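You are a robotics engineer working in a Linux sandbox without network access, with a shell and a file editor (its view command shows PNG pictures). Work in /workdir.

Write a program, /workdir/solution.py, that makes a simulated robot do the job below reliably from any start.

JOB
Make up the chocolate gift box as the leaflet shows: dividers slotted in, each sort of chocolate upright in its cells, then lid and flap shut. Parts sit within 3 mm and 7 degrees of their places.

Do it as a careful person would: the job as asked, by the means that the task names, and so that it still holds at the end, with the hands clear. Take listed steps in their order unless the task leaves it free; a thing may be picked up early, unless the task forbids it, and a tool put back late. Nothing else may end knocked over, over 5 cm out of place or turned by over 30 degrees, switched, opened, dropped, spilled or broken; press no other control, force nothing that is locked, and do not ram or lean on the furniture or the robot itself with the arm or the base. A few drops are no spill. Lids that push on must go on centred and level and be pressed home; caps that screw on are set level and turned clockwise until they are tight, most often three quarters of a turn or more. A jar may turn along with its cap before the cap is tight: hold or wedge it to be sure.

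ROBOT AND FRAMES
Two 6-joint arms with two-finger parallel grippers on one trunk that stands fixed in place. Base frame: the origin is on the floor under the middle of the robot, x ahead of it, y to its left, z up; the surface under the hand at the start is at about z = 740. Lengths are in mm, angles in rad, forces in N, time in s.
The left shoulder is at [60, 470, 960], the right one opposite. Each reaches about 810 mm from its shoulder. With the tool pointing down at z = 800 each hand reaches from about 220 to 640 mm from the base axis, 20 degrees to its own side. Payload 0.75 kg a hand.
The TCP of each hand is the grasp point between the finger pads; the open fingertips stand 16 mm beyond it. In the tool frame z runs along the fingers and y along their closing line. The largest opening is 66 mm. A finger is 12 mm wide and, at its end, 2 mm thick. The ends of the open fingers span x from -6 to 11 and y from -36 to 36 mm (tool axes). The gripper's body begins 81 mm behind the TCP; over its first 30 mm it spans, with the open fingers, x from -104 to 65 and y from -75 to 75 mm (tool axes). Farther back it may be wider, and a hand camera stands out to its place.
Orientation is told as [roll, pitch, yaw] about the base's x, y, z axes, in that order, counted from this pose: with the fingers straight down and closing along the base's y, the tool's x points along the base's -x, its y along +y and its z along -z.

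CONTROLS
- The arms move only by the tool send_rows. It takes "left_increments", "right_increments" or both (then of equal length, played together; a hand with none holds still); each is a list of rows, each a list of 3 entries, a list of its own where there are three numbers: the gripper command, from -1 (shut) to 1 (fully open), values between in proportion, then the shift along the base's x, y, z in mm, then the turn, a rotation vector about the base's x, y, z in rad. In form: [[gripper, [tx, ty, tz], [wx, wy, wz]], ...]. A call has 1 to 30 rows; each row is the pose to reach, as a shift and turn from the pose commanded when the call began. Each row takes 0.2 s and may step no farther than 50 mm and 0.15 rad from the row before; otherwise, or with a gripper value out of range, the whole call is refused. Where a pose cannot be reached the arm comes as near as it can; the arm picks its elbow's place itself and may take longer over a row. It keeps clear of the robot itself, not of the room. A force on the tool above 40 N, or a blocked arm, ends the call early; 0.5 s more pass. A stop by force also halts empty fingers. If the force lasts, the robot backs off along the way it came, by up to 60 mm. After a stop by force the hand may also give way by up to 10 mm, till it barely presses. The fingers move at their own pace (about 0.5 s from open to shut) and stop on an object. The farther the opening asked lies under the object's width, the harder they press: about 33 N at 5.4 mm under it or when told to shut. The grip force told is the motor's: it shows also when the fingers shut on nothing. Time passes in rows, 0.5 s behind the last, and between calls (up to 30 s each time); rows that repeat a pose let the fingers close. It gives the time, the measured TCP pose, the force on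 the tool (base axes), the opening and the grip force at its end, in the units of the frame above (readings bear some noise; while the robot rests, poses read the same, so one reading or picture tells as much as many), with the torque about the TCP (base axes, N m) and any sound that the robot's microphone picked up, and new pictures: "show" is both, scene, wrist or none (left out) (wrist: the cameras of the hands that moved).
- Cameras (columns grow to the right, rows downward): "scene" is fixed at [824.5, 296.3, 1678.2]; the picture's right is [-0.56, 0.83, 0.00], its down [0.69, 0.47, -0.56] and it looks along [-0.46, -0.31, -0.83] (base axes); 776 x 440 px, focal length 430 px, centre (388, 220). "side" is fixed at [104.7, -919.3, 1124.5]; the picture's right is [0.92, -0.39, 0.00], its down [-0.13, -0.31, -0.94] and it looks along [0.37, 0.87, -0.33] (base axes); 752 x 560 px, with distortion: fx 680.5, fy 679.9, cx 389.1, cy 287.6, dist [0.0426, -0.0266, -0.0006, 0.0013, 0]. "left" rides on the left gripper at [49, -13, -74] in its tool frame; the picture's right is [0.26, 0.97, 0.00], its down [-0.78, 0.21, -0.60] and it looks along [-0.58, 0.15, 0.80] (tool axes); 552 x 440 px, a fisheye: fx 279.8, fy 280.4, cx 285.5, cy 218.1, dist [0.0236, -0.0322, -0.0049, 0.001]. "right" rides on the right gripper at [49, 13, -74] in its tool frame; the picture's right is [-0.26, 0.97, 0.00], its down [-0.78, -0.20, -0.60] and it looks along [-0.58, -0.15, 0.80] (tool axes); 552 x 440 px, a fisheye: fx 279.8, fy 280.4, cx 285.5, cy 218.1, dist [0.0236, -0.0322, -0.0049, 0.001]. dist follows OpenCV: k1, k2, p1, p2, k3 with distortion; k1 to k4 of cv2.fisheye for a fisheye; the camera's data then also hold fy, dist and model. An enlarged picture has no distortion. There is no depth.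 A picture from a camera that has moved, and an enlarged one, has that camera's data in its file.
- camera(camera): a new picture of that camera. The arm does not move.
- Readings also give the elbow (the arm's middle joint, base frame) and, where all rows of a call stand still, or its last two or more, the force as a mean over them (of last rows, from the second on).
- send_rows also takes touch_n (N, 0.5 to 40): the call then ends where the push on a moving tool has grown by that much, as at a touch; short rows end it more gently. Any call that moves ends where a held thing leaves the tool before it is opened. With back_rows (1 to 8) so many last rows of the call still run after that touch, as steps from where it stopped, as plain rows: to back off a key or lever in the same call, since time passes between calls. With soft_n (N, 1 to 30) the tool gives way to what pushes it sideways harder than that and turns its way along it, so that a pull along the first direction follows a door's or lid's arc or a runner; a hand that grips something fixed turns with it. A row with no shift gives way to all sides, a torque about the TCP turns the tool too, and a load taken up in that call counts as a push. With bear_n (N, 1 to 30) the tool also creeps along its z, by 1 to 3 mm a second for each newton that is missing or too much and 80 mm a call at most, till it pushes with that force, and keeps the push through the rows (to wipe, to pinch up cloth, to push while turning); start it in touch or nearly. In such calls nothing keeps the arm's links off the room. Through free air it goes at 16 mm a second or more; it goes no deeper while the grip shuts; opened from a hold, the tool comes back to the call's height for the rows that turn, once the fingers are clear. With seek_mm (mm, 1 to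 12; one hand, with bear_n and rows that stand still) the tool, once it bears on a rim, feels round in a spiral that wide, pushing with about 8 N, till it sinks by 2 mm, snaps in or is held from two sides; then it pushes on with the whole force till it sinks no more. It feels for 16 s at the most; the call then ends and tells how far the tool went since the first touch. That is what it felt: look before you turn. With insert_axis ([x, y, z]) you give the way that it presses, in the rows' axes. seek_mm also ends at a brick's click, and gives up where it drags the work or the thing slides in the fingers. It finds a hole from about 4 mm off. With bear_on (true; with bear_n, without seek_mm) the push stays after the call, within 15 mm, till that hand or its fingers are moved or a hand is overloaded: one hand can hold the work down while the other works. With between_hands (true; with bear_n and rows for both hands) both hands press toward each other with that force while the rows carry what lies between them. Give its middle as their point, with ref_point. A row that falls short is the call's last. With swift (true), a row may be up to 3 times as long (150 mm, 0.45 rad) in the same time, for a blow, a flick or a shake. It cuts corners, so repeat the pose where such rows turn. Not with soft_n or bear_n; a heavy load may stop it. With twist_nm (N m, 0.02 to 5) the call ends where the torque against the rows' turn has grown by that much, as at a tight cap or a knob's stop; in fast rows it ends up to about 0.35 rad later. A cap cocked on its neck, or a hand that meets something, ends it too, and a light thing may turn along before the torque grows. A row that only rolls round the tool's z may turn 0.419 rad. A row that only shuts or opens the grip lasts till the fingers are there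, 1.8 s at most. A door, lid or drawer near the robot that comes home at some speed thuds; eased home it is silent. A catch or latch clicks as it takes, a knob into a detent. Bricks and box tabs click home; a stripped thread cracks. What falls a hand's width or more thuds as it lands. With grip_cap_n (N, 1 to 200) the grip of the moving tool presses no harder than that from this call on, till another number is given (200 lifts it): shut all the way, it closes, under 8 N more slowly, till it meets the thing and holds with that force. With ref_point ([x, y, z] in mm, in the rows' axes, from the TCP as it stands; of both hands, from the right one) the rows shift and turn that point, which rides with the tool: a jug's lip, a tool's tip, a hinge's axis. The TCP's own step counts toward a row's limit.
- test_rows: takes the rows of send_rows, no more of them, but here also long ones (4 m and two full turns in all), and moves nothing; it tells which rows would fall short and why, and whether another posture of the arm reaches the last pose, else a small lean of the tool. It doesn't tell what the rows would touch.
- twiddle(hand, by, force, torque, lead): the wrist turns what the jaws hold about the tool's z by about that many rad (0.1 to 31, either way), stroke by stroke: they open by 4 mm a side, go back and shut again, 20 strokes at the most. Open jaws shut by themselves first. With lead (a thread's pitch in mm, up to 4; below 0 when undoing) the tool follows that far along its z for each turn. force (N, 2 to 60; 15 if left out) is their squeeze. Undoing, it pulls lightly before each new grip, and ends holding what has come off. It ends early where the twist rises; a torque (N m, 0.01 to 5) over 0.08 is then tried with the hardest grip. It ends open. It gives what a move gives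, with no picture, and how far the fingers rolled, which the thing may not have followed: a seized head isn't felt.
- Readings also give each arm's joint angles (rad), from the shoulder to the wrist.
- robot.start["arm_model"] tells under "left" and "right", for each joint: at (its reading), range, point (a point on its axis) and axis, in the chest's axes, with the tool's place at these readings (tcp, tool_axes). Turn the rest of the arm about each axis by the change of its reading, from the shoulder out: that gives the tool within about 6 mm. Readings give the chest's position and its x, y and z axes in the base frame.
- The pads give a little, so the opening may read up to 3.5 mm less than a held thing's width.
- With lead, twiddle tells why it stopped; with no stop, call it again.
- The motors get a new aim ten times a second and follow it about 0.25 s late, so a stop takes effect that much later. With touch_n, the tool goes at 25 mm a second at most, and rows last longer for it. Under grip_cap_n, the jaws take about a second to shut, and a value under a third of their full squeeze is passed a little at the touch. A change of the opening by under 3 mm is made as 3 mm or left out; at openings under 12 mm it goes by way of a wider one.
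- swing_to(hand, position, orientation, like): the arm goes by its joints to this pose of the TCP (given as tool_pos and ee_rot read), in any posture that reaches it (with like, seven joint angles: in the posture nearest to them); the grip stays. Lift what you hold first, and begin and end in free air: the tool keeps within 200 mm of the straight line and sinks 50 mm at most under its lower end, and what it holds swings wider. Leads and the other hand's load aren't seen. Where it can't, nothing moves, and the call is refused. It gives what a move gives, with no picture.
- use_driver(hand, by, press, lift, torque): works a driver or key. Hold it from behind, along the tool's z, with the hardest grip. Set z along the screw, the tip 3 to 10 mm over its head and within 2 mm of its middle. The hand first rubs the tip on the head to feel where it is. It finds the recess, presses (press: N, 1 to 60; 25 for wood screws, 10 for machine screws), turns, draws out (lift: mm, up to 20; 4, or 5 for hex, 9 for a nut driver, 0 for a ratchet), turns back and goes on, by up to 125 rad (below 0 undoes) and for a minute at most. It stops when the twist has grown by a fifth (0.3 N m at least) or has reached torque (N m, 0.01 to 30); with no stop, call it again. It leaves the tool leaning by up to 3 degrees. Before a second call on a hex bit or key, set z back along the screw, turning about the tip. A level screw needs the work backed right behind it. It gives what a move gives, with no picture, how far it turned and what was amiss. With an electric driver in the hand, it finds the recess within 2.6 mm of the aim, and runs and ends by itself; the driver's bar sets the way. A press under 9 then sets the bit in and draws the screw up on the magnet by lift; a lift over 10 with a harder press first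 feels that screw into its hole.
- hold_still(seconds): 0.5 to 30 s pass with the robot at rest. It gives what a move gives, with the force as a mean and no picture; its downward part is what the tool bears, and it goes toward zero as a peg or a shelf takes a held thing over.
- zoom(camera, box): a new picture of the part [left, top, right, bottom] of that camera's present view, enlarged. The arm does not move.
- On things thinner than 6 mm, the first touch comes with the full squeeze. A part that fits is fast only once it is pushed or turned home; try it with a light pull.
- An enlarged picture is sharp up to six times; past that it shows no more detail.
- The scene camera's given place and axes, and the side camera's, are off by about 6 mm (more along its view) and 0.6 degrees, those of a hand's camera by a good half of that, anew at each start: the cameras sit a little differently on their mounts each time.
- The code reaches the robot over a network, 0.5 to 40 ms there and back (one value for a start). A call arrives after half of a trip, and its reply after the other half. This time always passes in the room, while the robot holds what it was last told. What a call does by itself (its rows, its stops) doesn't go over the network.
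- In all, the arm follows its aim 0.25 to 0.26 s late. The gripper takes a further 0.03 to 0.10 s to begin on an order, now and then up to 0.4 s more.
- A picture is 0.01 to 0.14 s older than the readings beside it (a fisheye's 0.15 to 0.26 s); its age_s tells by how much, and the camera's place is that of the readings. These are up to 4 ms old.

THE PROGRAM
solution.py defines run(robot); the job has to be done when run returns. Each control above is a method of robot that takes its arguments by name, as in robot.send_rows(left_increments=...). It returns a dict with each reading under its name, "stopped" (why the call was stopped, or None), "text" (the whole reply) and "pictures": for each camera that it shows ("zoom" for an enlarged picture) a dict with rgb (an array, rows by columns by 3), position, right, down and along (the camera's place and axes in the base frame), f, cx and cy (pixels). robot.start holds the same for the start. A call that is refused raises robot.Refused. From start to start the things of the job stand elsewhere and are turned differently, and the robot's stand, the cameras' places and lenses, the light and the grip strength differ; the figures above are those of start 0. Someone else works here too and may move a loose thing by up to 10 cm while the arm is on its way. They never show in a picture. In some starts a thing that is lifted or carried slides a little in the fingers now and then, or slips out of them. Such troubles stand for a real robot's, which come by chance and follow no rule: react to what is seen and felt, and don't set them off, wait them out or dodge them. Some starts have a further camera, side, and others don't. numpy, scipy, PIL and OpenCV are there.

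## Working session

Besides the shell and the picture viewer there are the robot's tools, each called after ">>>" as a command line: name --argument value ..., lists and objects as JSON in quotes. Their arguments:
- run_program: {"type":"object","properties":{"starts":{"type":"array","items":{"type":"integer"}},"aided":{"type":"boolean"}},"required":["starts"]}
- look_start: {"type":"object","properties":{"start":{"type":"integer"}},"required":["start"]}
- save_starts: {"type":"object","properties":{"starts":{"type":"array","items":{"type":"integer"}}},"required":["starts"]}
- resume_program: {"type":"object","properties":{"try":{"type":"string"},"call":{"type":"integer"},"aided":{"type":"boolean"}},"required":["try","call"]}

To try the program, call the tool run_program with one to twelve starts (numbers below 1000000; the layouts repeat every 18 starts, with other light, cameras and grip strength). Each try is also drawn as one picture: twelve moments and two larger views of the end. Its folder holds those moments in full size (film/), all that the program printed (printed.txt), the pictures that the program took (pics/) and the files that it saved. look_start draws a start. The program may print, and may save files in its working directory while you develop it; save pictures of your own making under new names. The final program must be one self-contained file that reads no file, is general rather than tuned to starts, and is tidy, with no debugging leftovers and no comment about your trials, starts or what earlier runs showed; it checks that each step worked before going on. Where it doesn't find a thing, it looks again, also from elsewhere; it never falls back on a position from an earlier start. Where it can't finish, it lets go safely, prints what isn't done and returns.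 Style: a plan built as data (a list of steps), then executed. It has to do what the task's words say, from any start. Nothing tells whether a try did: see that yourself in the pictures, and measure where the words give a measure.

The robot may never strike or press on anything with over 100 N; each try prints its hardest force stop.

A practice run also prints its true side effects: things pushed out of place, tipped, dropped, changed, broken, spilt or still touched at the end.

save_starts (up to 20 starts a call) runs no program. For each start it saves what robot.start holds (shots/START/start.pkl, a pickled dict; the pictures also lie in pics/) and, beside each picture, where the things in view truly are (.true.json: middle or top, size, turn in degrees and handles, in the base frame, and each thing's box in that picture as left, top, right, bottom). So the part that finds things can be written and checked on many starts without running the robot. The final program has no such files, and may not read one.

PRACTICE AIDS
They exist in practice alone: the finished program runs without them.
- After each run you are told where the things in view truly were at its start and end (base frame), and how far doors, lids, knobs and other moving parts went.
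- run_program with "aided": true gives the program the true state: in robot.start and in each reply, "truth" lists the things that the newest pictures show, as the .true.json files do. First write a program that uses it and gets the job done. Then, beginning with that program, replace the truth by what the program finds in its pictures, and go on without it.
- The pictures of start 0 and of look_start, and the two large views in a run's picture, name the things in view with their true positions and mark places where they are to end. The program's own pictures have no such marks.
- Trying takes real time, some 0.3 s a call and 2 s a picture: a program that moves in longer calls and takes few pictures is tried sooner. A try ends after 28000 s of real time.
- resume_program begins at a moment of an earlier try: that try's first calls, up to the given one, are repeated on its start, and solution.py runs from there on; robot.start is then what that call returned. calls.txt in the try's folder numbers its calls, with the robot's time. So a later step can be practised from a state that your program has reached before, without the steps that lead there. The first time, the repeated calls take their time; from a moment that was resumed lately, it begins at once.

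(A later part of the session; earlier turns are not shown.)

```bash
cd /workdir && cat src/f_hand.py src/g_bench.py src/h_worker.py
```

```text
# ------------------------------------------------------------------ hands

TIP = 16.0
# A finger's cross sections: z, then its span along x, then its span outward from the opening.
FINGER = np.array([[TIP, -5, 5, 0, 1.7], [-4, -12.1, 8.7, 2, 11.3], [-22, -17, 15, 3.5, 20],
                   [-42, -23, 21, 5, 32], [-80, -23, 21, 5, 30]])
# The rest of the gripper as balls (centre, radius): rail, camera, rear block, housing.
BODY = np.array([[x, y, -96, 16] for x in (-10, 10) for y in range(-62, 63, 31)]
                + [[58, -13, -86, 20], [58, 13, -86, 20], [35, 0, -105, 22], [-48, 0, -112, 22]]
                + [[x, y, z, 18] for x, z in ((-82, -112), (-108, -128), (-92, -145)) for y in (-9, 9)]
                + [[0, 0, z, 42] for z in (-140, -175, -210)], float)
BODY_BLOCKS = np.array([[[-24, -75, -115], [24, 75, -80]], [[20, -28, -115], [76, 28, -70]],
                        [[-126, -26, -160], [-30, 26, -95]], [[-42, -42, -260], [42, 42, -115]]], float)
CLEAR_VIEW = unit([-0.12, 0, 1])        # the middle of what the camera sees past the fingers


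def finger_corners(side, opening, sections):
    return np.array([[x, side * (opening / 2 + y), z] for z, x0, x1, y0, y1 in sections
                     for x in (x0, x1) for y in (y0, y1)])


def block_corners(block):
    return np.array(list(product(*block.T)))


def finger_balls(opening):
    balls = []
    for side, z in product((-1, 1), (16, 13, 10, 6, 2, -4, -12, -22, -36, -52)):
        x0, x1, y0, y1 = (np.interp(-z, -FINGER[:, 0], column) for column in FINGER.T[1:])
        radius = (y1 - y0) / 2
        balls += [[x, side * (opening / 2 + y0 + radius), z, radius]
                  for x in np.linspace(x0 + 0.7 * radius, x1 - 0.7 * radius, 3)]
    return np.array(balls)


def balls_along(lines, radius, spacing):
    points = solid([], [], lines, spacing).points
    return np.c_[np.vstack([points, *lines]), np.full(len(points) + sum(map(len, lines)), radius)]


def camera_pose(picture):
    u, _, v = np.linalg.svd(np.stack([picture[axis] for axis in ("right", "down", "along")], 1))
    return frame(u @ v, picture["position"])


class Hand(Arm):
    """An arm with its gripper and camera."""

    def __init__(self, robot, name):
        super().__init__(robot, name)
        picture = robot.start["pictures"][name]
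        self.lens = inv(self.read) @ camera_pose(picture)           # the camera in the tool
        self.fisheye = picture["f"], np.array([picture["cx"], picture["cy"]]), picture["rgb"].shape[1::-1]
        self.tint = np.zeros(2)                                     # the table's colour in this camera
        self.take(None)

    def take(self, thing, pose=None, balls=np.zeros((0, 4))):
        """Notes what the hand holds, its pose in the tool, and its shape as balls."""
        self.held, self.hold, self.held_balls = thing, pose, balls

    def balls(self, opening=None):
        load = [] if self.held is None else [np.c_[carry(self.hold, self.held_balls[:, :3]), self.held_balls[:, 3]]]
        return np.vstack([finger_balls(self.width if opening is None else opening), BODY, *load])

    def shapes(self):
        """The gripper as convex pieces, in the tool's frame."""
        return ([finger_corners(side, self.width, FINGER[k:k + 2]) for side in (-1, 1) for k in range(len(FINGER) - 1)]
                + [block_corners(block) for block in BODY_BLOCKS])

    def look(self, points):
        """An enlarged picture that holds as much of these points as the camera sees."""
        seen = carry(inv(self.pose @ self.lens), points)
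        window = np.clip(seen[:, :2] / np.maximum(seen[:, 2:], 1), [-1.05, -1.3], [1.05, 0.75])
        corners = np.array(list(product(*np.transpose([window.min(0) - 0.03, window.max(0) + 0.03]))))
        focal, centre, size = self.fisheye
        far = np.maximum(norm(corners, axis=1, keepdims=True), 1e-6)
        corners = (corners / far * np.arctan(far) * focal + centre).reshape(2, 2, 2)
        low, high = [corners[0, :, 0].max(), corners[:, 0, 1].max()], [corners[1, :, 0].min(), corners[:, 1, 1].min()]
        half = np.maximum(np.subtract(high, low) / 2, 30)
        middle = np.clip(np.add(low, high) / 2, half, size - half)
        reply = self.robot.zoom(camera=self.name, box=np.r_[middle - half, middle + half].round().tolist())
        view = View(reply["pictures"]["zoom"], self.pose @ self.lens, self.tint)
        for shape in self.shapes()[:9]:
            view.hide(carry(inv(self.lens), shape))
        view.hidden = cv2.dilate(view.hidden, np.ones((5, 5), np.uint8))
        return view

    def find_lens(self):
        """Measures where the camera sits, from the outline of the open fingertips."""
        view = self.look(carry(self.pose, [[x, y, 10] for x in (-25, 25) for y in (-60, 60)]))

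        def find(poses, reach):
            tips = [outline(view, poses[0], finger_corners(side, self.width, FINGER[:2])) for side in (-1, 1)]
            points, pixels, normals = map(np.vstack, zip(*tips))
            free = points[:, 2] > FINGER[1, 0] + 0.01
            return [find_edges(view, view.light, points[free], pixels[free], normals[free], reach, 0.06)]

        def place(x):
            return [inv(shifted(self.lens, x))]

        shift, _, found = fit(place, find, [5, 5, 5], [40, 30] + narrowing(25))
        if share_agreeing(found, place(shift)) < 0.6:
            raise Trouble(f"the {self.name} fingertips don't stand out in the picture")
        self.lens = shifted(self.lens, shift)

    def find_tint(self, view):
        """Measures the table's colour: it is the bluest thing around, the box apart."""
        x, y, _ = np.moveaxis(view.plan(TABLE), -1, 0)
        around = (x > 220) & (x < 560) & (abs(y) < 400) & (view.hidden == 0) & (view.tone < 0.25) & (view.light > 0.55)
        bluest = around & (view.tone > np.percentile(view.tone[around], 70))
        self.tint = self.tint + np.median(view.chroma[bluest], 0)


# ------------------------------------------------------------------ what is known of the table

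BOARD_TOP = TABLE + 15
PLINTH = np.array([[-200, -700, TABLE], [200, 700, 836]])       # the robot's own base
LEAFLET_FOOT = 540.0


@dataclass(eq=False)
class Divider:
    kind: str
    pose: np.ndarray


@dataclass
class Bench:
    box: np.ndarray = None
    lid: float = LID_OPEN
    flap: float = 0.0
    seated: list = field(default_factory=list)          # numbers of the slots that hold a divider
    dividers: list = field(default_factory=list)        # those not in the box yet
    chocolates: list = field(default_factory=list)      # those not in their cells yet
    packed: dict = field(default_factory=dict)          # cell -> chocolate, posed in the box's frame
    boards: list = field(default_factory=list)          # tray and rack: (pose, half sizes)

    def parts(self):
        """The box with its dividers, then lid and flap, in the box's frame."""
        return ([(BOX, np.eye(4))] + [(DIVIDERS[SLOTS[k][0]], SLOTS[k][1]) for k in self.seated]
                + [(LID, lid_pose(self.lid)), (FLAP, flap_pose(self.lid, self.flap))])

    def placed_chocolates(self):
        """Each chocolate with its pose in the base frame."""
        return ([(each, each.pose) for each in self.chocolates]
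                + [(each, self.box @ each.pose) for each in self.packed.values()])

    def supports(self, point, doubt=0.0):
        """The heights of what may lie under a point that is known only so well: table, board or box."""
        tops = self.boards + [(shifted(self.box, FLOOR * UP), np.array([HALF_X, HALF_Y]))]
        outside = [(abs(carry(inv(pose), point)[:2]) - halves).max() for pose, halves in tops]
        return ([pose[2, 3] for (pose, _), far in zip(tops, outside) if far < doubt]
                + [TABLE] * int(min(outside) >= -doubt))

    def obstacles(self, without=()):
        """Blocks and cylinders: (pose, low and high corner, whether round)."""
        found = [(np.eye(4), PLINTH, False)]
        found += [(pose, np.array([[-x, -y, -15], [x, y, 0]]), False) for pose, (x, y) in self.boards]
        found += [(pose, np.array([[-CUP_RADIUS, -CUP_RADIUS, 0], [CUP_RADIUS, CUP_RADIUS, HEIGHT[each.sort]]]), True)
                  for each, pose in self.placed_chocolates() if each not in without]
        dividers = [(each.kind, each.pose) for each in self.dividers if each not in without]
        if self.box is None:
            found.append((np.eye(4), np.array([[200, -300, TABLE], [700, 450, TABLE + 195]]), False))
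        elif "box" not in without:
            dividers += [(SLOTS[k][0], self.box @ SLOTS[k][1]) for k in self.seated]
            found += [(self.box, block, False) for block in BOX.blocks if "walls" not in without]
            if "lid" not in without:
                found.append((self.box @ lid_pose(self.lid), np.array([[-HALF_X, -HALF_Y, 0], [HALF_X, HALF_Y, 4]]), False))
                found.append((self.box @ flap_pose(self.lid, self.flap), FLAP.blocks[0], False))
        return found + [(pose, np.array([[-DIVIDER_HALF[kind], -1.5, 0], [DIVIDER_HALF[kind], 1.5, DIVIDER_HIGH]]), False)
                        for kind, pose in dividers]


def distances(obstacles, points, horizon=70.0):
    """The signed distance from each point to the nearest obstacle, up to the horizon."""
    nearest = np.full(len(points), horizon)
    for pose, block, is_round in obstacles:
        corners = carry(pose, block_corners(block))
        near = np.flatnonzero(((points > corners.min(0) - horizon) & (points < corners.max(0) + horizon)).all(1))
        local, half = abs(carry(inv(pose), points[near]) - block.mean(0)), np.ptp(block, axis=0) / 2
        over = np.stack([norm(local[:, :2], axis=1), local[:, 2]], 1) - half[1:] if is_round else local - half
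        nearest[near] = np.minimum(nearest[near], norm(np.maximum(over, 0), axis=1) + np.minimum(over.max(1), 0))
    return nearest


def clearance(obstacles, poses, balls, table=TABLE, foot=None):
    """For each tool pose, how far the balls stay from obstacles, table and leaflet."""
    centres = carry(poses, balls[:, :3])
    gaps = distances(obstacles, centres.reshape(-1, 3)).reshape(centres.shape[:2])
    foot = np.maximum(LEAFLET_FOOT, poses[:, :1, 3] + 35 if foot is None else foot)
    leaflet = 0.87 * (foot + 0.55 * (centres[..., 2] - TABLE) - centres[..., 0])
    return (np.minimum(np.minimum(gaps, leaflet), centres[..., 2] - table) - balls[:, 3]).min(1)


# ------------------------------------------------------------------ moving and looking

LOOKING_TURNS = np.array([tool_turn(yaw, pitch) for yaw in np.radians(np.arange(0, 360, 15))
                          for pitch in np.arange(-1.0, 1.01, 0.1)])


class Worker:
    """Both hands, and what they know of the table."""

    def __init__(self, robot):
        self.left, self.right = self.hands = Hand(robot, "left"), Hand(robot, "right")
        self.bench = Bench()

    def other(self, hand):
        return self.right if hand is self.left else self.left

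    def obstacles(self, hand, without=()):
        other = self.other(hand)
        wide = other.width / 2 + 32
        blocks = [] if "hand" in without else [*BODY_BLOCKS, np.array([[-23, -wide, -80], [21, wide, TIP]])]
        return self.bench.obstacles(without) + [(other.pose, block, False) for block in blocks]

    def rate(self, hand, poses, balls, without=(), least=2.0, ample=12.0):
        """The cost of tool poses: low with room for the joints and the gripper, endless without."""
        cost = np.full(len(poses), np.inf)
        q = hand.joints_for(poses)
        slack = np.minimum(q - JOINT_LOW, JOINT_HIGH - q)
        able = np.flatnonzero(slack.min(1) > 0)
        if len(able):
            gap = clearance(self.obstacles(hand, without), poses[able], balls)
            tight = np.maximum(1 - slack[able] / [0.2, 0.15, 0.4, 0.2, 0.2, 0.2], 0) ** 2
            cramped = np.maximum((ample - gap) / (ample - least), 0) ** 2
            cost[able] = np.where(gap >= least, 2 * tight.sum(1) + 3 * cramped + 0.1 * abs(q[able, 5]), np.inf)
        return cost

    def raised(self, hand, pose, height):
        """Joints for a pose lifted to a height, and drawn in as far as the arm's reach asks."""
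        pose = shifted(pose, UP * max(height - pose[2, 3], 0))
        wrist = pose[:3, 3] - HAND * pose[:3, 2] - hand.shoulder
        excess = max(norm(wrist[:2]) - np.sqrt(575 ** 2 - wrist[2] ** 2), 0)
        return np.clip(hand.joints_for(shifted(pose, -excess * unit(wrist * [1, 1, 0]))), JOINT_LOW, JOINT_HIGH)

    def travel(self, hand, goal, without=(), margin=14.0):
        """Takes the shortest of a few ways that keeps clear of everything known."""
        obstacles, balls, start = self.obstacles(hand, without), hand.balls(), hand.pose
        if hand.adrift and clearance(obstacles, start[None], balls)[0] > 10:
            hand.anchor()
        front = frame(tool_turn(-0.7 * hand.side), [270, 230 * hand.side, 0])
        routes = []
        for height, detour in product((0, 815, 850, 900, 960, 1010), (False, True)):
            stops = [self.raised(hand, pose, max(height, 850 * (pose is front)))
                     for pose in [start, front, goal][::2 - detour]]
            if detour:
                stops[1][5] = (stops[0][5] + stops[2][5]) / 2
            stops = [hand.joints] + stops * bool(height or detour) + [hand.joints_for(goal)]
            path = [stops[0]]
            for a, b in zip(stops, stops[1:]):
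                count = int(np.ceil(max(abs((b - a) * [5.5, 5.5, 4.5, 2.5, 2.5, 2]).max() * 4.2, 1)))
                path += [a + (b - a) * k / count for k in range(1, count + 1)] if abs(b - a).max() > 1e-3 else []
            routes.append(np.array(path))
        best, least = None, np.inf
        for path in sorted(routes, key=len):
            fine = np.vstack([path[:1]] + [a + (b - a) * [[1 / 3], [2 / 3], [1]] for a, b in zip(path, path[1:])])
            poses = hand.pose_at(fine)
            gaps = clearance(obstacles, poses, balls)
            run = np.r_[0, np.cumsum(norm(np.diff(poses[:, :3, 3], axis=0), axis=1))]
            short = (np.minimum(margin, np.minimum(gaps[0] + run / 8, gaps[-1] + (run[-1] - run) / 8)) - gaps).max()
            if short < least:
                best, least = path, short
            if least < 2:
                break
        if least > margin - 4:
            raise Trouble(f"the {hand.name} hand has no clear way")
        if len(best) > 1:
            hand.follow(best[1:])

    def backed_off(self, hand, pose, distance):
        """A pose drawn back along the fingers, or straight up where the arm can't do that."""
        back = pose @ flat(0, 0, -distance)
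        return back if hand.slack(back) > -0.02 else hand.pose_at(self.raised(hand, pose, pose[2, 3] + distance))

    def let_go(self, hand, opening, lift):
        hand.grip(opening, rows=5)
        hand.take(None)
        hand.move(shifted(hand.pose, 14 * UP), shifted(hand.pose, lift * UP), step=8)

    def park(self, hand):
        goal = frame(tool_turn(0.1 * hand.side), [300, 480 * hand.side, 940])
        if hand.error(goal)[0] > 60:
            self.travel(hand, goal)

    def viewpoint(self, hand, point, distance, slant=0.0, azimuth=None, roll=0.0):
        """A tool pose that sees a point past the fingers, as near to the wanted direction as can be."""
        if azimuth is None:
            azimuth = np.arctan2(*(point - hand.shoulder)[1::-1])
        wanted = about(2, azimuth) @ about(1, -slant) @ -UP
        turns = np.tile(LOOKING_TURNS, (3, 1, 1))
        ranges = np.repeat([distance, distance * 1.2, distance * 1.5], len(LOOKING_TURNS))
        sights = turns @ CLEAR_VIEW
        poses = frame(turns, point - sights * ranges[:, None] - turns @ hand.lens[:3, 3])
        cost = (6 * np.arccos(np.clip(sights @ wanted, -1, 1)) + 3 * (ranges / distance - 1)
                + 0.8 * abs(wrap(hand.joints_for(poses)[:, 5] - roll)))
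        cost[hand.slack(poses) <= 0] = np.inf
        few = np.argsort(cost)[:150]
        cost = cost[few] + self.rate(hand, poses[few], hand.balls(), least=12, ample=30)
        if not np.isfinite(cost.min()):
            raise Trouble(f"the {hand.name} hand finds no place to look from")
        return poses[few[cost.argmin()]]

    def look(self, hand, points):
        view = hand.look(points)
        other = self.other(hand)
        for shape in other.shapes():
            middle = shape.mean(0)
            view.hide(carry(inv(view.pose) @ other.pose, shape + 4 * np.sign(shape - middle)))
        return view

    def look_down(self, hand, point, radius, distance, **direction):
        self.travel(hand, self.viewpoint(hand, np.array(point, float), distance, **direction))
        return self.look(hand, point + block_corners(np.array([[-radius, -radius, 0], [radius, radius, 0]])))

    # -------------------------------------------------------------- seeing the box

    def look_at_box(self, hand):
        reach = np.array([[-HALF_X - 14, -HALF_Y - 14, 0], [HALF_X + 14, HALF_Y + 14, RIM + 25]])
        return self.look(hand, carry(self.bench.box, block_corners(reach)))

    def fit_box(self, view, guess, off):
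        """The box's pose as this picture shows it, and the share of its edges that agree."""
        start = inv(view.pose) @ guess
        parts = self.bench.parts()
        view = view.without([carry(guess @ each.pose, chocolate_hull(each.sort, 1.5)) for each in self.bench.packed.values()]
                            + [carry(hand.pose @ hand.hold, chocolate_hull(hand.held.sort, 2))
                               for hand in self.hands if isinstance(hand.held, Chocolate)])
        rigid = len(parts) - 2 * (self.bench.lid > 0)

        def place(x):
            box = start @ nudge(x)
            return [box @ pose for _, pose in parts]

        def find(poses, reach):
            return all_edges(view, [(model, pose) for (model, _), pose in zip(parts, poses)], reach, rigid)

        x, _, found = fit(place, find, [off] * 3 + [off / 200] * 3, narrowing(off * view.focal / start[2, 3].clip(80)))
        return guess @ nudge(x), share_agreeing(found, place(x))

    def search_box(self, view, around, within):
        fits = [self.fit_box(view, guess, 14) for guess in box_guesses(view, around, within)]
        return next((pose for pose, share in fits if share > 0.6), None)

    def see_box(self, view, off=6.0, guess=None):
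        """The box's pose as the arm that took this picture has to aim for it."""
        guess = self.bench.box if guess is None else guess
        box, share = self.fit_box(view, guess, off)
        if share < 0.6:
            box, share = self.fit_box(view, guess, 3 * off)
        if share < 0.6:
            raise Trouble("the box isn't where it was")
        self.bench.box = levelled(box)
        return box

    def find_box(self):
        for hand, point in ((self.left, (420, 80)), (self.right, (400, 0)), (self.left, (330, 200)),
                            (self.right, (350, -150)), (self.left, (520, 150))):
            self.park(self.other(hand))
            view = self.look_down(hand, (*point, TABLE), 280, 320, slant=0.25)
            box = self.search_box(view, point, 200)
            if box is not None:
                self.bench.box = levelled(box)
                return
        raise Trouble("the box is nowhere to be seen")

    # -------------------------------------------------------------- calibration

    def measure_fingers(self):
        for hand in self.hands:
            hand.anchor()
        for hand in self.hands:
            for x in (380, 450, 320):
                self.travel(hand, frame(tool_turn(0, -0.1), [x, 380 * hand.side, 980]))
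                try:
                    hand.find_lens()
                    break
                except Trouble as trouble:
                    print(trouble)
            else:
                raise Trouble(f"the {hand.name} camera's place can't be measured")

    def calibrate(self):
        """Finds each joint's offset from views of the box in several postures."""
        sightings = []
        for hand in self.hands:
            self.park(self.other(hand))
            for slant, roll, distance in ((0.3, 0, 300), (0.1, 1.5, 240), (0.8, 0, 280), (0.2, -1.5, 240)):
                self.travel(hand, self.viewpoint(hand, self.bench.box[:3, 3], distance, slant, roll=roll))
                view = self.look(hand, self.bench.box[:3, 3] + block_corners(np.outer([-1, 1], [150, 150, 0])))
                if roll == 0 and slant < 0.5:
                    hand.find_tint(view)
                box, share = self.fit_box(view, self.bench.box, 14)
                box = box if share > 0.6 else self.search_box(view, self.bench.box[:3, 3], 110)
                if box is not None:
                    sightings.append((hand, hand.joints, inv(hand.pose) @ box))
                    misses = self.fit_joints(sightings)
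        if min(sum(seen is hand for seen, _, _ in sightings) for hand in self.hands) < 2 or misses.max() > 6:
            raise Trouble("the views of the box don't agree")

    def fit_joints(self, sightings):
        def misses(x):
            box = inv(flat(x[0], x[1], TABLE, x[2]))
            bias = dict(zip(self.hands, x[3:].reshape(2, 6)))
            return np.array([six_of(box @ forward(hand.shoulder, joints + bias[hand]) @ seen) / ([1.5] * 3 + [0.008] * 3)
                             for hand, joints, seen in sightings])

        start = np.r_[self.bench.box[:2, 3], yaw_of(self.bench.box), self.left.bias, self.right.bias]
        x = least_squares(lambda x: np.r_[misses(x).ravel(), x[3:] / 0.025], start, x_scale="jac").x
        self.bench.box = flat(x[0], x[1], TABLE, x[2])
        self.left.bias, self.right.bias = x[3:].reshape(2, 6)
        return abs(misses(x))
```

```bash
cd /workdir && cat src/i_survey.py src/j_box.py src/k_div.py
```

```text
# ------------------------------------------------------------------ surveying the table

# Where to look: hand, point of the table, and slant from straight down.
SURVEY = [("right", 330, -130, 0.25), ("right", 560, -130, 0.6), ("right", 560, -370, 0.55), ("right", 330, -370, 0.3),
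          ("left", 440, 370, 0.6), ("left", 580, 330, 0.7), ("left", 540, 130, 0.6), ("left", 320, 160, 0.3)]
RAIL = solid([[[-60, -7, 0], [60, 7, 5.5]]], [PLAIN], [])


def patches(views, test, height, cell=2.0):
    """The connected patches of a level plane, as arrays of points, where the best view of them passes a test."""
    x, y = np.meshgrid(np.arange(205, 800, cell), np.arange(-640, 680, cell))
    points = np.stack([x, y, np.full_like(x, height)], -1)
    marked, nearest = np.zeros(x.shape, bool), np.full(x.shape, 560.0)
    for view in views:
        seen = carry(inv(view.pose), points.reshape(-1, 3)).reshape(points.shape)
        pixels, far = view.pixel(seen), norm(seen, axis=-1) ** 1.5 / np.sqrt(view.pose[2, 3] - height)
        better = view.clear(pixels) & (seen[..., 2] > 50) & (far < nearest)
        marked[better], nearest[better] = sample(test(view).astype(np.float32), pixels)[better] > 0.5, far[better]
    marked = ndimage.binary_opening(marked)
    labels, count = ndimage.label(ndimage.binary_dilation(marked, iterations=2))
    return [points[marked & (labels == label)] for label in range(1, count + 1)]


def rectangle(points, side, cell=2.0):
    """The pose and half sizes of the rectangle whose sides run along so much of a patch, or None."""
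    def profiles(yaw):
        local = (points - points.mean(0)) @ about(2, yaw)
        return [np.histogram(local[:, axis], bins)[0] * cell / 2 for axis in (0, 1)]

    bins = np.arange(-400, 401, 2 * cell)
    yaw = max(np.radians(np.arange(0.5, 90, 1.0)),
              key=lambda yaw: sum(((profile[2:] - profile[:-2]) ** 2).sum() for profile in profiles(yaw)))
    filled = [np.flatnonzero(profile > side) for profile in profiles(yaw)]
    if min(map(len, filled)) == 0:
        return None
    low, high = np.transpose([bins[[where[0], where[-1] + 1]] for where in filled])
    return flat(*points.mean(0), yaw) @ flat(*(low + high) / 2, 0), (high - low) / 2


def find_boards(views):
    def is_wood(view):
        return (view.yellow > np.maximum(0.16, view.ruddy + 0.04)) & (abs(view.ruddy - 0.25) < 0.15) & (view.light > 0.45)

    wood = [patch for patch in patches(views, is_wood, BOARD_TOP) if len(patch) > 120]
    halves = [[patch for patch in wood if side * (patch[:, 1].mean() - 100) > 0 and patch[:, 0].min() < 700]
              for side in (-1, 1)]
    boards = [rectangle(np.vstack(half), 90) for half in halves if half]
    return [board for board in boards if board is not None]


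def fit_divider(view, divider, off):
    """A standing divider's pose as this picture shows it, and the share of its edges that agree."""
    start = inv(view.pose) @ divider.pose
    x, _, found = fit(lambda x: [start @ nudge(x)],
                      lambda poses, reach: [solid_edges(view, DIVIDERS[divider.kind], poses[0], reach, [(RAIL, poses[0])])],
                      [off, off, off, 0.02, 0.03, off / 120], narrowing(off * view.focal / start[2, 3].clip(80)))
    return divider.pose @ nudge(x), share_agreeing(found, [start @ nudge(x)])


def find_dividers(bench, view):
    """Standing dividers whose gold faces this picture shows."""
    dividers = []
    for patch in patches([view], lambda view: (view.yellow > 0.95) & (view.ruddy < 0.36), BOARD_TOP + 12):
        middle, sizes, angle = cv2.minAreaRect(patch[:, :2].astype(np.float32))
        kind = min(DIVIDER_HALF, key=lambda kind: abs(2 * DIVIDER_HALF[kind] - max(sizes)))
        guess = flat(*middle, bench.supports(patch.mean(0))[0], np.radians(angle + 90 * (sizes[1] > sizes[0])))
        ends = carry(guess, [[side * (max(sizes) / 2 + 8), 0, 16] for side in (-1, 1)])
        if abs(2 * DIVIDER_HALF[kind] - max(sizes)) < 18 and len(patch) > 100 and view.clear(view.spot(ends)).all():
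            pose, share = fit_divider(view, Divider(kind, guess), 6)
            if share > 0.45:
                dividers.append(Divider(kind, pose))
    return dividers


def find_chocolates(bench, views):
    """Loose chocolates, the surest first."""
    sightings = []
    for view in views:
        evidence = colour_evidence(view)
        for mark in chocolate_marks(view, evidence):
            places = [np.r_[view.ground(view.spot(mark), top + 14)[:2], top] for top in bench.supports(mark, 6)]
            score, each = match_chocolate(view, evidence, rest_guesses(places), 12)[0]
            sight = each.middle - view.pose[:3, 3]
            whole = view.clear(view.spot(carry(each.pose, chocolate_hull(each.sort)))).mean()
            around = sample(view.light, view.spot(lathed((25, 0)) + places[0]))
            if score > 0.25 and whole > 0.6 and np.median(around) > 0.45 and unit(sight)[2] < -0.5:
                sightings.append((min(score, 0.6) * whole * sight[2] ** 2 / norm(sight) ** 3, view, each))
    found = []
    for _, view, each in sorted(sightings, key=lambda sighting: -sighting[0]):
        if all(norm((each.middle - other.middle)[:2]) > (20 if view is seen_in else 26) for seen_in, other in found):
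            found.append((view, each))
    return [each for _, each in found]


def survey(work, stops=SURVEY, offset=(0, 0)):
    """Looks over the table, and notes the boards, the dividers and the chocolates that are still loose."""
    bench, views, dividers = work.bench, [], []
    for name, x, y, slant in stops:
        hand = getattr(work, name)
        work.park(work.other(hand))
        view = work.look_down(hand, (x + offset[0], y + offset[1], TABLE), 180, 330, slant=slant, azimuth=0)
        view.hide(carry(inv(view.pose) @ bench.box, block_corners(np.array([[-93, -73, 0], [93, 73, RIM]]))))
        views.append(view)
    bench.boards = bench.boards or find_boards(views)
    for view in views:
        dividers += [new for new in find_dividers(bench, view)
                     if all(norm(new.pose[:2, 3] - old.pose[:2, 3]) > 22 for old in dividers)]
    bench.dividers = dividers
    bench.chocolates = find_chocolates(bench, views)[:len(CELLS) - len(bench.packed)]


# ------------------------------------------------------------------ drawing the box near

def grip_pose(tips, yaw, lean=0.0):
    """The tool pose with its fingertips at a point."""
    return frame(tool_turn(yaw, lean), tips) @ flat(0, 0, -TIP)


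BOX_BALLS = np.vstack([balls_along([loop(HALF_X - 5, HALF_Y - 5, 5)] + [[[-80, y, 5], [80, y, 5]] for y in (-32, 0, 32)], 5, 18),
                       balls_along([carry(lid_pose(LID_OPEN), loop(HALF_X, HALF_Y + 15, 0) - np.array([0, 15, 0]))], 5, 35)])
WALL_GRIPS = [grip_pose(tips, yaw + flip, lean)
              for tips, yaw in (([-83.7, 3, 20], np.pi / 2), ([83.7, 3, 20], np.pi / 2), ([12, -63.5, 20], 0))
              for flip in (0, np.pi) for lean in (0, -0.3, 0.3)]


def place_costs(work, places):
    """How badly each place suits the box: both arms have to reach it, with the lid on the far side."""
    def beyond(hand, points, reach):
        return np.maximum(norm(carry(places, points)[..., :2] - hand.shoulder[:2], axis=-1).max(1) - reach, 0)

    corners = carry(places, loop(HALF_X, HALF_Y, 0))[..., 0].min(1)
    front = carry(places, [[0, -HALF_Y, 0]])[:, 0, 0]
    gap = clearance(work.bench.obstacles(["box"]), places, BOX_BALLS, table=0, foot=0)
    cost = ((beyond(work.right, [place for _, place in CELLS], 560) / 35) ** 2
            + (beyond(work.left, [pose[:3, 3] for _, pose in SLOTS], 550) / 20) ** 2
            + (wrap(np.arctan2(places[:, 1, 0], places[:, 0, 0]) + 1.1) / 0.5) ** 2
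            + (np.maximum(275 - front, 0) / 15) ** 2 + 4 * (np.maximum(35 - gap, 0) / 25) ** 2)
    return np.where((gap > 9) & (corners > 222), cost, np.inf)


def box_path(work, hand, grip, goal):
    """Poses of the box on a clear way to the goal, for one grip; or None."""
    start = work.bench.box
    obstacles = work.obstacles(hand, ["box"])
    balls = np.vstack([BOX_BALLS, np.c_[carry(grip, BODY[:, :3]), BODY[:, 3]]])
    foot = carry(start, loop(HALF_X, HALF_Y, 0))[:, 0].max() + 25
    least = wrap(yaw_of(goal) - yaw_of(start))
    for swing, lift, lag in product((least, least - 2 * np.pi * np.sign(least)), (22, 38, 52), (1, 2, 0.5)):
        steps = np.linspace(0, 1, int(max(abs(swing) / 0.06, norm(goal[:2, 3] - start[:2, 3]) / 9, 1)) + 2)
        places = start[:3, 3] + np.outer(steps ** max(1 / lag, 1), goal[:3, 3] - start[:3, 3]) + lift * UP
        path = frame(about(2, yaw_of(start) + swing * steps ** max(lag, 1)), places)
        if hand.slack(path @ grip).min() > 0 and abs(np.diff(hand.joints_for(path @ grip), axis=0)).max() < 0.6:
            gaps = clearance(obstacles, path[::2], balls, foot=foot)
            if (gaps > np.minimum(gaps[0] + 40 * steps[::2], 16) - 1).all():
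                return path
    return None


def plan_carry(work):
    """The hand, grip and way that take the box to the best place within reach; None if it stands well."""
    start = work.bench.box
    places = np.array([flat(x, y, TABLE, yaw) for x in range(320, 441, 12) for y in range(-40, 161, 12)
                       for yaw in np.radians([*range(-100, -25, 10), *range(0, 240, 40)])])
    costs = place_costs(work, places)
    present = place_costs(work, start[None])[0]
    if present < costs.min() + 1.5:
        return None
    grips = [(work.rate(hand, (start @ grip)[None], hand.balls(26), ["walls", "hand"], least=5)[0]
              + 3 * abs(grip[1, 3] < -40) + 10 * (1 + grip[2, 2]), hand, grip) for hand in work.hands for grip in WALL_GRIPS]
    options = []
    for cost, hand, grip in grips:
        if np.isfinite(cost):
            total = cost + np.where((hand.slack(places @ grip) > 0.04) & (costs < present - 1), 3 * costs, np.inf)
            options += [(total[k], hand, grip, places[k]) for k in np.argsort(total)[:12] if np.isfinite(total[k])]
    for _, hand, grip, goal in sorted(options, key=lambda option: option[0])[:80]:
        path = box_path(work, hand, grip, goal)
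        if path is not None:
            return hand, grip, path
    if present > 12:
        raise Trouble("the box can't be brought within reach of both arms")
    return None


def carry_box(work, hand, grip, path):
    bench = work.bench
    work.park(work.other(hand))
    hand.grip(26)
    work.travel(hand, shifted(bench.box @ grip, 42 * UP))
    planned = bench.box
    box = work.see_box(work.look_at_box(hand))
    if norm(six_of(inv(planned) @ box) / [1, 1, 2, 1, 1, 0.01]) > 20:
        return
    hand.settle(shifted(box @ grip, 24 * UP), level=1.5, upright=3, angle=0.03)
    hand.settle(box @ grip, level=1.5, upright=1.5, angle=0.03, tries=3)
    hand.grip(0, cap=14, rows=7)
    hand.take("box", inv(grip))
    if not 4 < hand.width < 10:
        raise Trouble("the fingers missed the box's wall")
    rise = (box[2, 3] - TABLE) * UP
    hand.move(*shifted(path @ grip, rise), step=16, learn=False)
    bench.box = levelled(path[-1])
    hand.settle(shifted(bench.box @ grip, rise), level=2, upright=1.5, angle=0.03, tries=3)
    work.let_go(hand, 22, 42)
    work.see_box(work.look_at_box(hand))


def draw_box_near(work):
    for _ in range(5):
        for hand in work.hands:
            work.park(hand)
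        plan = plan_carry(work)
        if plan is None:
            return
        carry_box(work, *plan)
    raise Trouble("the box doesn't come to stand where both arms reach it")


# ------------------------------------------------------------------ dividers

DIVIDER_GRIP = 12.5         # the fingertips' height over a divider's lower edge


def divider_balls(kind):
    half = DIVIDER_HALF[kind] - 3
    return balls_along([[[-half, 0, z], [half, 0, z]] for z in (3, 19)], 3, 14)


def choose_divider_grip(work, hand, slot):
    """The divider and the grip on it that suit both the place where it stands and its slot."""
    kind, place = SLOTS[slot]
    grips = np.array([grip_pose([0, 0, DIVIDER_GRIP + 4 * abs(lean)], yaw, lean)
                      for yaw in (0, np.pi) for lean in (0, -0.15, 0.15, -0.3, 0.3, -0.45, 0.45)])
    balls = hand.balls(10)
    leaning = 6 * np.arccos(-grips[:, 2, 2])
    setting = np.min([work.rate(hand, work.bench.box @ place @ flat(0, 0, 0, flip) @ grips, balls, ["hand"], ample=8)
                      for flip in (0, np.pi)], 0)
    options = [(cost + norm(each.pose[:2, 3] - hand.shoulder[:2]) / 200, each, grip)
               for each in work.bench.dividers if each.kind == kind
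               for cost, grip in zip(leaning + setting + work.rate(hand, each.pose @ grips, balls, [each], ample=8), grips)]
    cost, divider, grip = min(options, key=lambda option: option[0], default=(np.inf, None, None))
    if not np.isfinite(cost):
        raise Trouble(f"no {kind} divider is within reach")
    return divider, grip


def pick_divider(work, hand, slot):
    divider, grip = choose_divider_grip(work, hand, slot)
    hand.grip(OPEN)
    aside = unit((hand.shoulder - divider.pose[:3, 3]) @ divider.pose[:3, 1] * divider.pose[:3, 1])
    work.travel(hand, shifted(divider.pose @ grip, 62 * UP + 62 * aside))
    half = DIVIDER_HALF[divider.kind] + 15
    view = work.look(hand, carry(divider.pose, block_corners(np.array([[-half, -25, 0], [half, 25, 25]]))))
    pose, share = fit_divider(view, divider, 9)
    if share < 0.5:
        raise Trouble(f"the {divider.kind} divider isn't where it was")
    hand.opening = 24
    hand.move(shifted(pose @ grip, 30 * UP))
    hand.settle(shifted(pose @ grip, 16 * UP), level=1, upright=3, angle=0.02, tries=3)
    hand.settle(pose @ grip, level=1, angle=0.02, tries=4)
    hand.grip(0, cap=20, rows=6)
    work.bench.dividers.remove(divider)
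    hand.take(divider, inv(grip), divider_balls(divider.kind))
    if hand.width > 6:
        raise Trouble("the fingers closed on something thicker than a divider")
    hand.move(shifted(hand.pose, 14 * UP), step=7, learn=False)
    hand.move(shifted(hand.pose, 30 * UP))


def see_held_divider(work, hand, box=None):
    """Looks with both cameras, corrects the divider's pose in the hand, and returns the box's pose.

    The box, if given, is what the last such look returned: from close by the hand sees little of it.
    """
    views = [work.look_at_box(each) for each in (work.other(hand), hand)]
    off = 6 if box is None else 2
    boxes = [work.see_box(views[0]), work.see_box(views[1]) if box is None else box]
    models, poses = zip((DIVIDERS[hand.held.kind], None), *work.bench.parts())
    rigid = len(models) - 2

    def place(x):
        seen = [box @ nudge(six) for box, six in zip(boxes, x.reshape(3, 6))]
        held = inv(seen[1]) @ hand.pose @ hand.hold @ nudge(x[12:])
        first, second = [[inv(view.pose) @ box @ pose for pose in (held, *poses[1:])] for view, box in zip(views, seen)]
        return first[:rigid] + second[:rigid] + [first, second]

    def find(placed, reach):
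        return [edges for view, scene in zip(views, placed[-2:])
                for edges in all_edges(view, list(zip(models, scene)), reach, rigid)]

    spread = [1, 1, 1, 0.005, 0.005, 0.005] + [1.5, 1.5, 1, 0.004, 0.004, 0.006] + [off, 0.2, off, 0.002, off / 100, 0.003]
    x, _, found = fit(place, find, spread, narrowing(5 * off))
    if share_agreeing(found[:1], place(x)) < 0.5:
        raise Trouble("the divider isn't in the hand as it should be")
    hand.hold = hand.hold @ nudge(x[12:])
    return boxes[1] @ nudge(x[6:12])


def divider_miss(kind, place, pose):
    """How far a divider is from a place: lengthwise, sideways at its worse end, and its higher end's height."""
    ends = carry(inv(place) @ pose, [[side * DIVIDER_HALF[kind], 0, 0] for side in (-1, 1)])
    return np.array([abs(ends[:, 0].mean()), abs(ends[:, 1]).max(), ends[:, 2].max()])


def watch_box(work, hand):
    """Puts a hand's camera where it sees into the box from a front corner."""
    box = work.bench.box
    hand.grip(OPEN)
    work.travel(hand, work.viewpoint(hand, box[:3, 3] + 25 * UP, 250, slant=0.85, azimuth=yaw_of(box) + 2.25))


def insert_divider(work, hand, slot):
    kind, place = SLOTS[slot]
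    places = np.array([place, place @ flat(0, 0, 0, np.pi)])
    place = places[work.rate(hand, work.bench.box @ places @ inv(hand.hold), hand.balls()[:-len(hand.held_balls)],
                             least=-2, ample=8).argmin()]

    def goal(lift):
        return box @ shifted(place, lift * UP) @ inv(hand.hold)

    box = work.bench.box
    work.travel(hand, goal(52))
    box = see_held_divider(work, hand)
    # Each stage: the height to go to, and how far off it may be there lengthwise and sideways.
    stages, stage = [(35, 0.9, 1.5), (25.5, 1.2, 0.8), (12, 2, 2), (-1.5, 2, 2)], 0
    for _ in range(14):
        lift, lengthwise, sideways = stages[stage]
        free = stage < 2
        if free:
            hand.settle(goal(lift), level=0.45, upright=0.9, angle=0.005)
        else:
            hand.move(goal(lift), step=4, learn=False)
        box = see_held_divider(work, hand, box)
        miss = divider_miss(kind, box @ place, hand.pose @ hand.hold)
        dbg("   stage", stage, miss, hand.error(goal(lift)) * [1, 1, 1000], six_of(hand.hold @ frame(tool_turn(0)))*[1,1,1,57,57,57], hand.width)
        if (miss < [lengthwise, sideways, max(lift + 5, 1.5)]).all():
            stage += 1
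        elif stage == 2 and miss[2] > 19:
            hand.move(goal(35), learn=False)
            stage = 0
        if stage == len(stages):
            break
    else:
        raise Trouble("the divider doesn't go into its slots")
    work.let_go(hand, 14, 45)


def seat_divider(work, slot):
    hand = work.left
    watch_box(work, work.right)
    pick_divider(work, hand, slot)
    insert_divider(work, hand, slot)
    work.bench.seated.append(slot)
```

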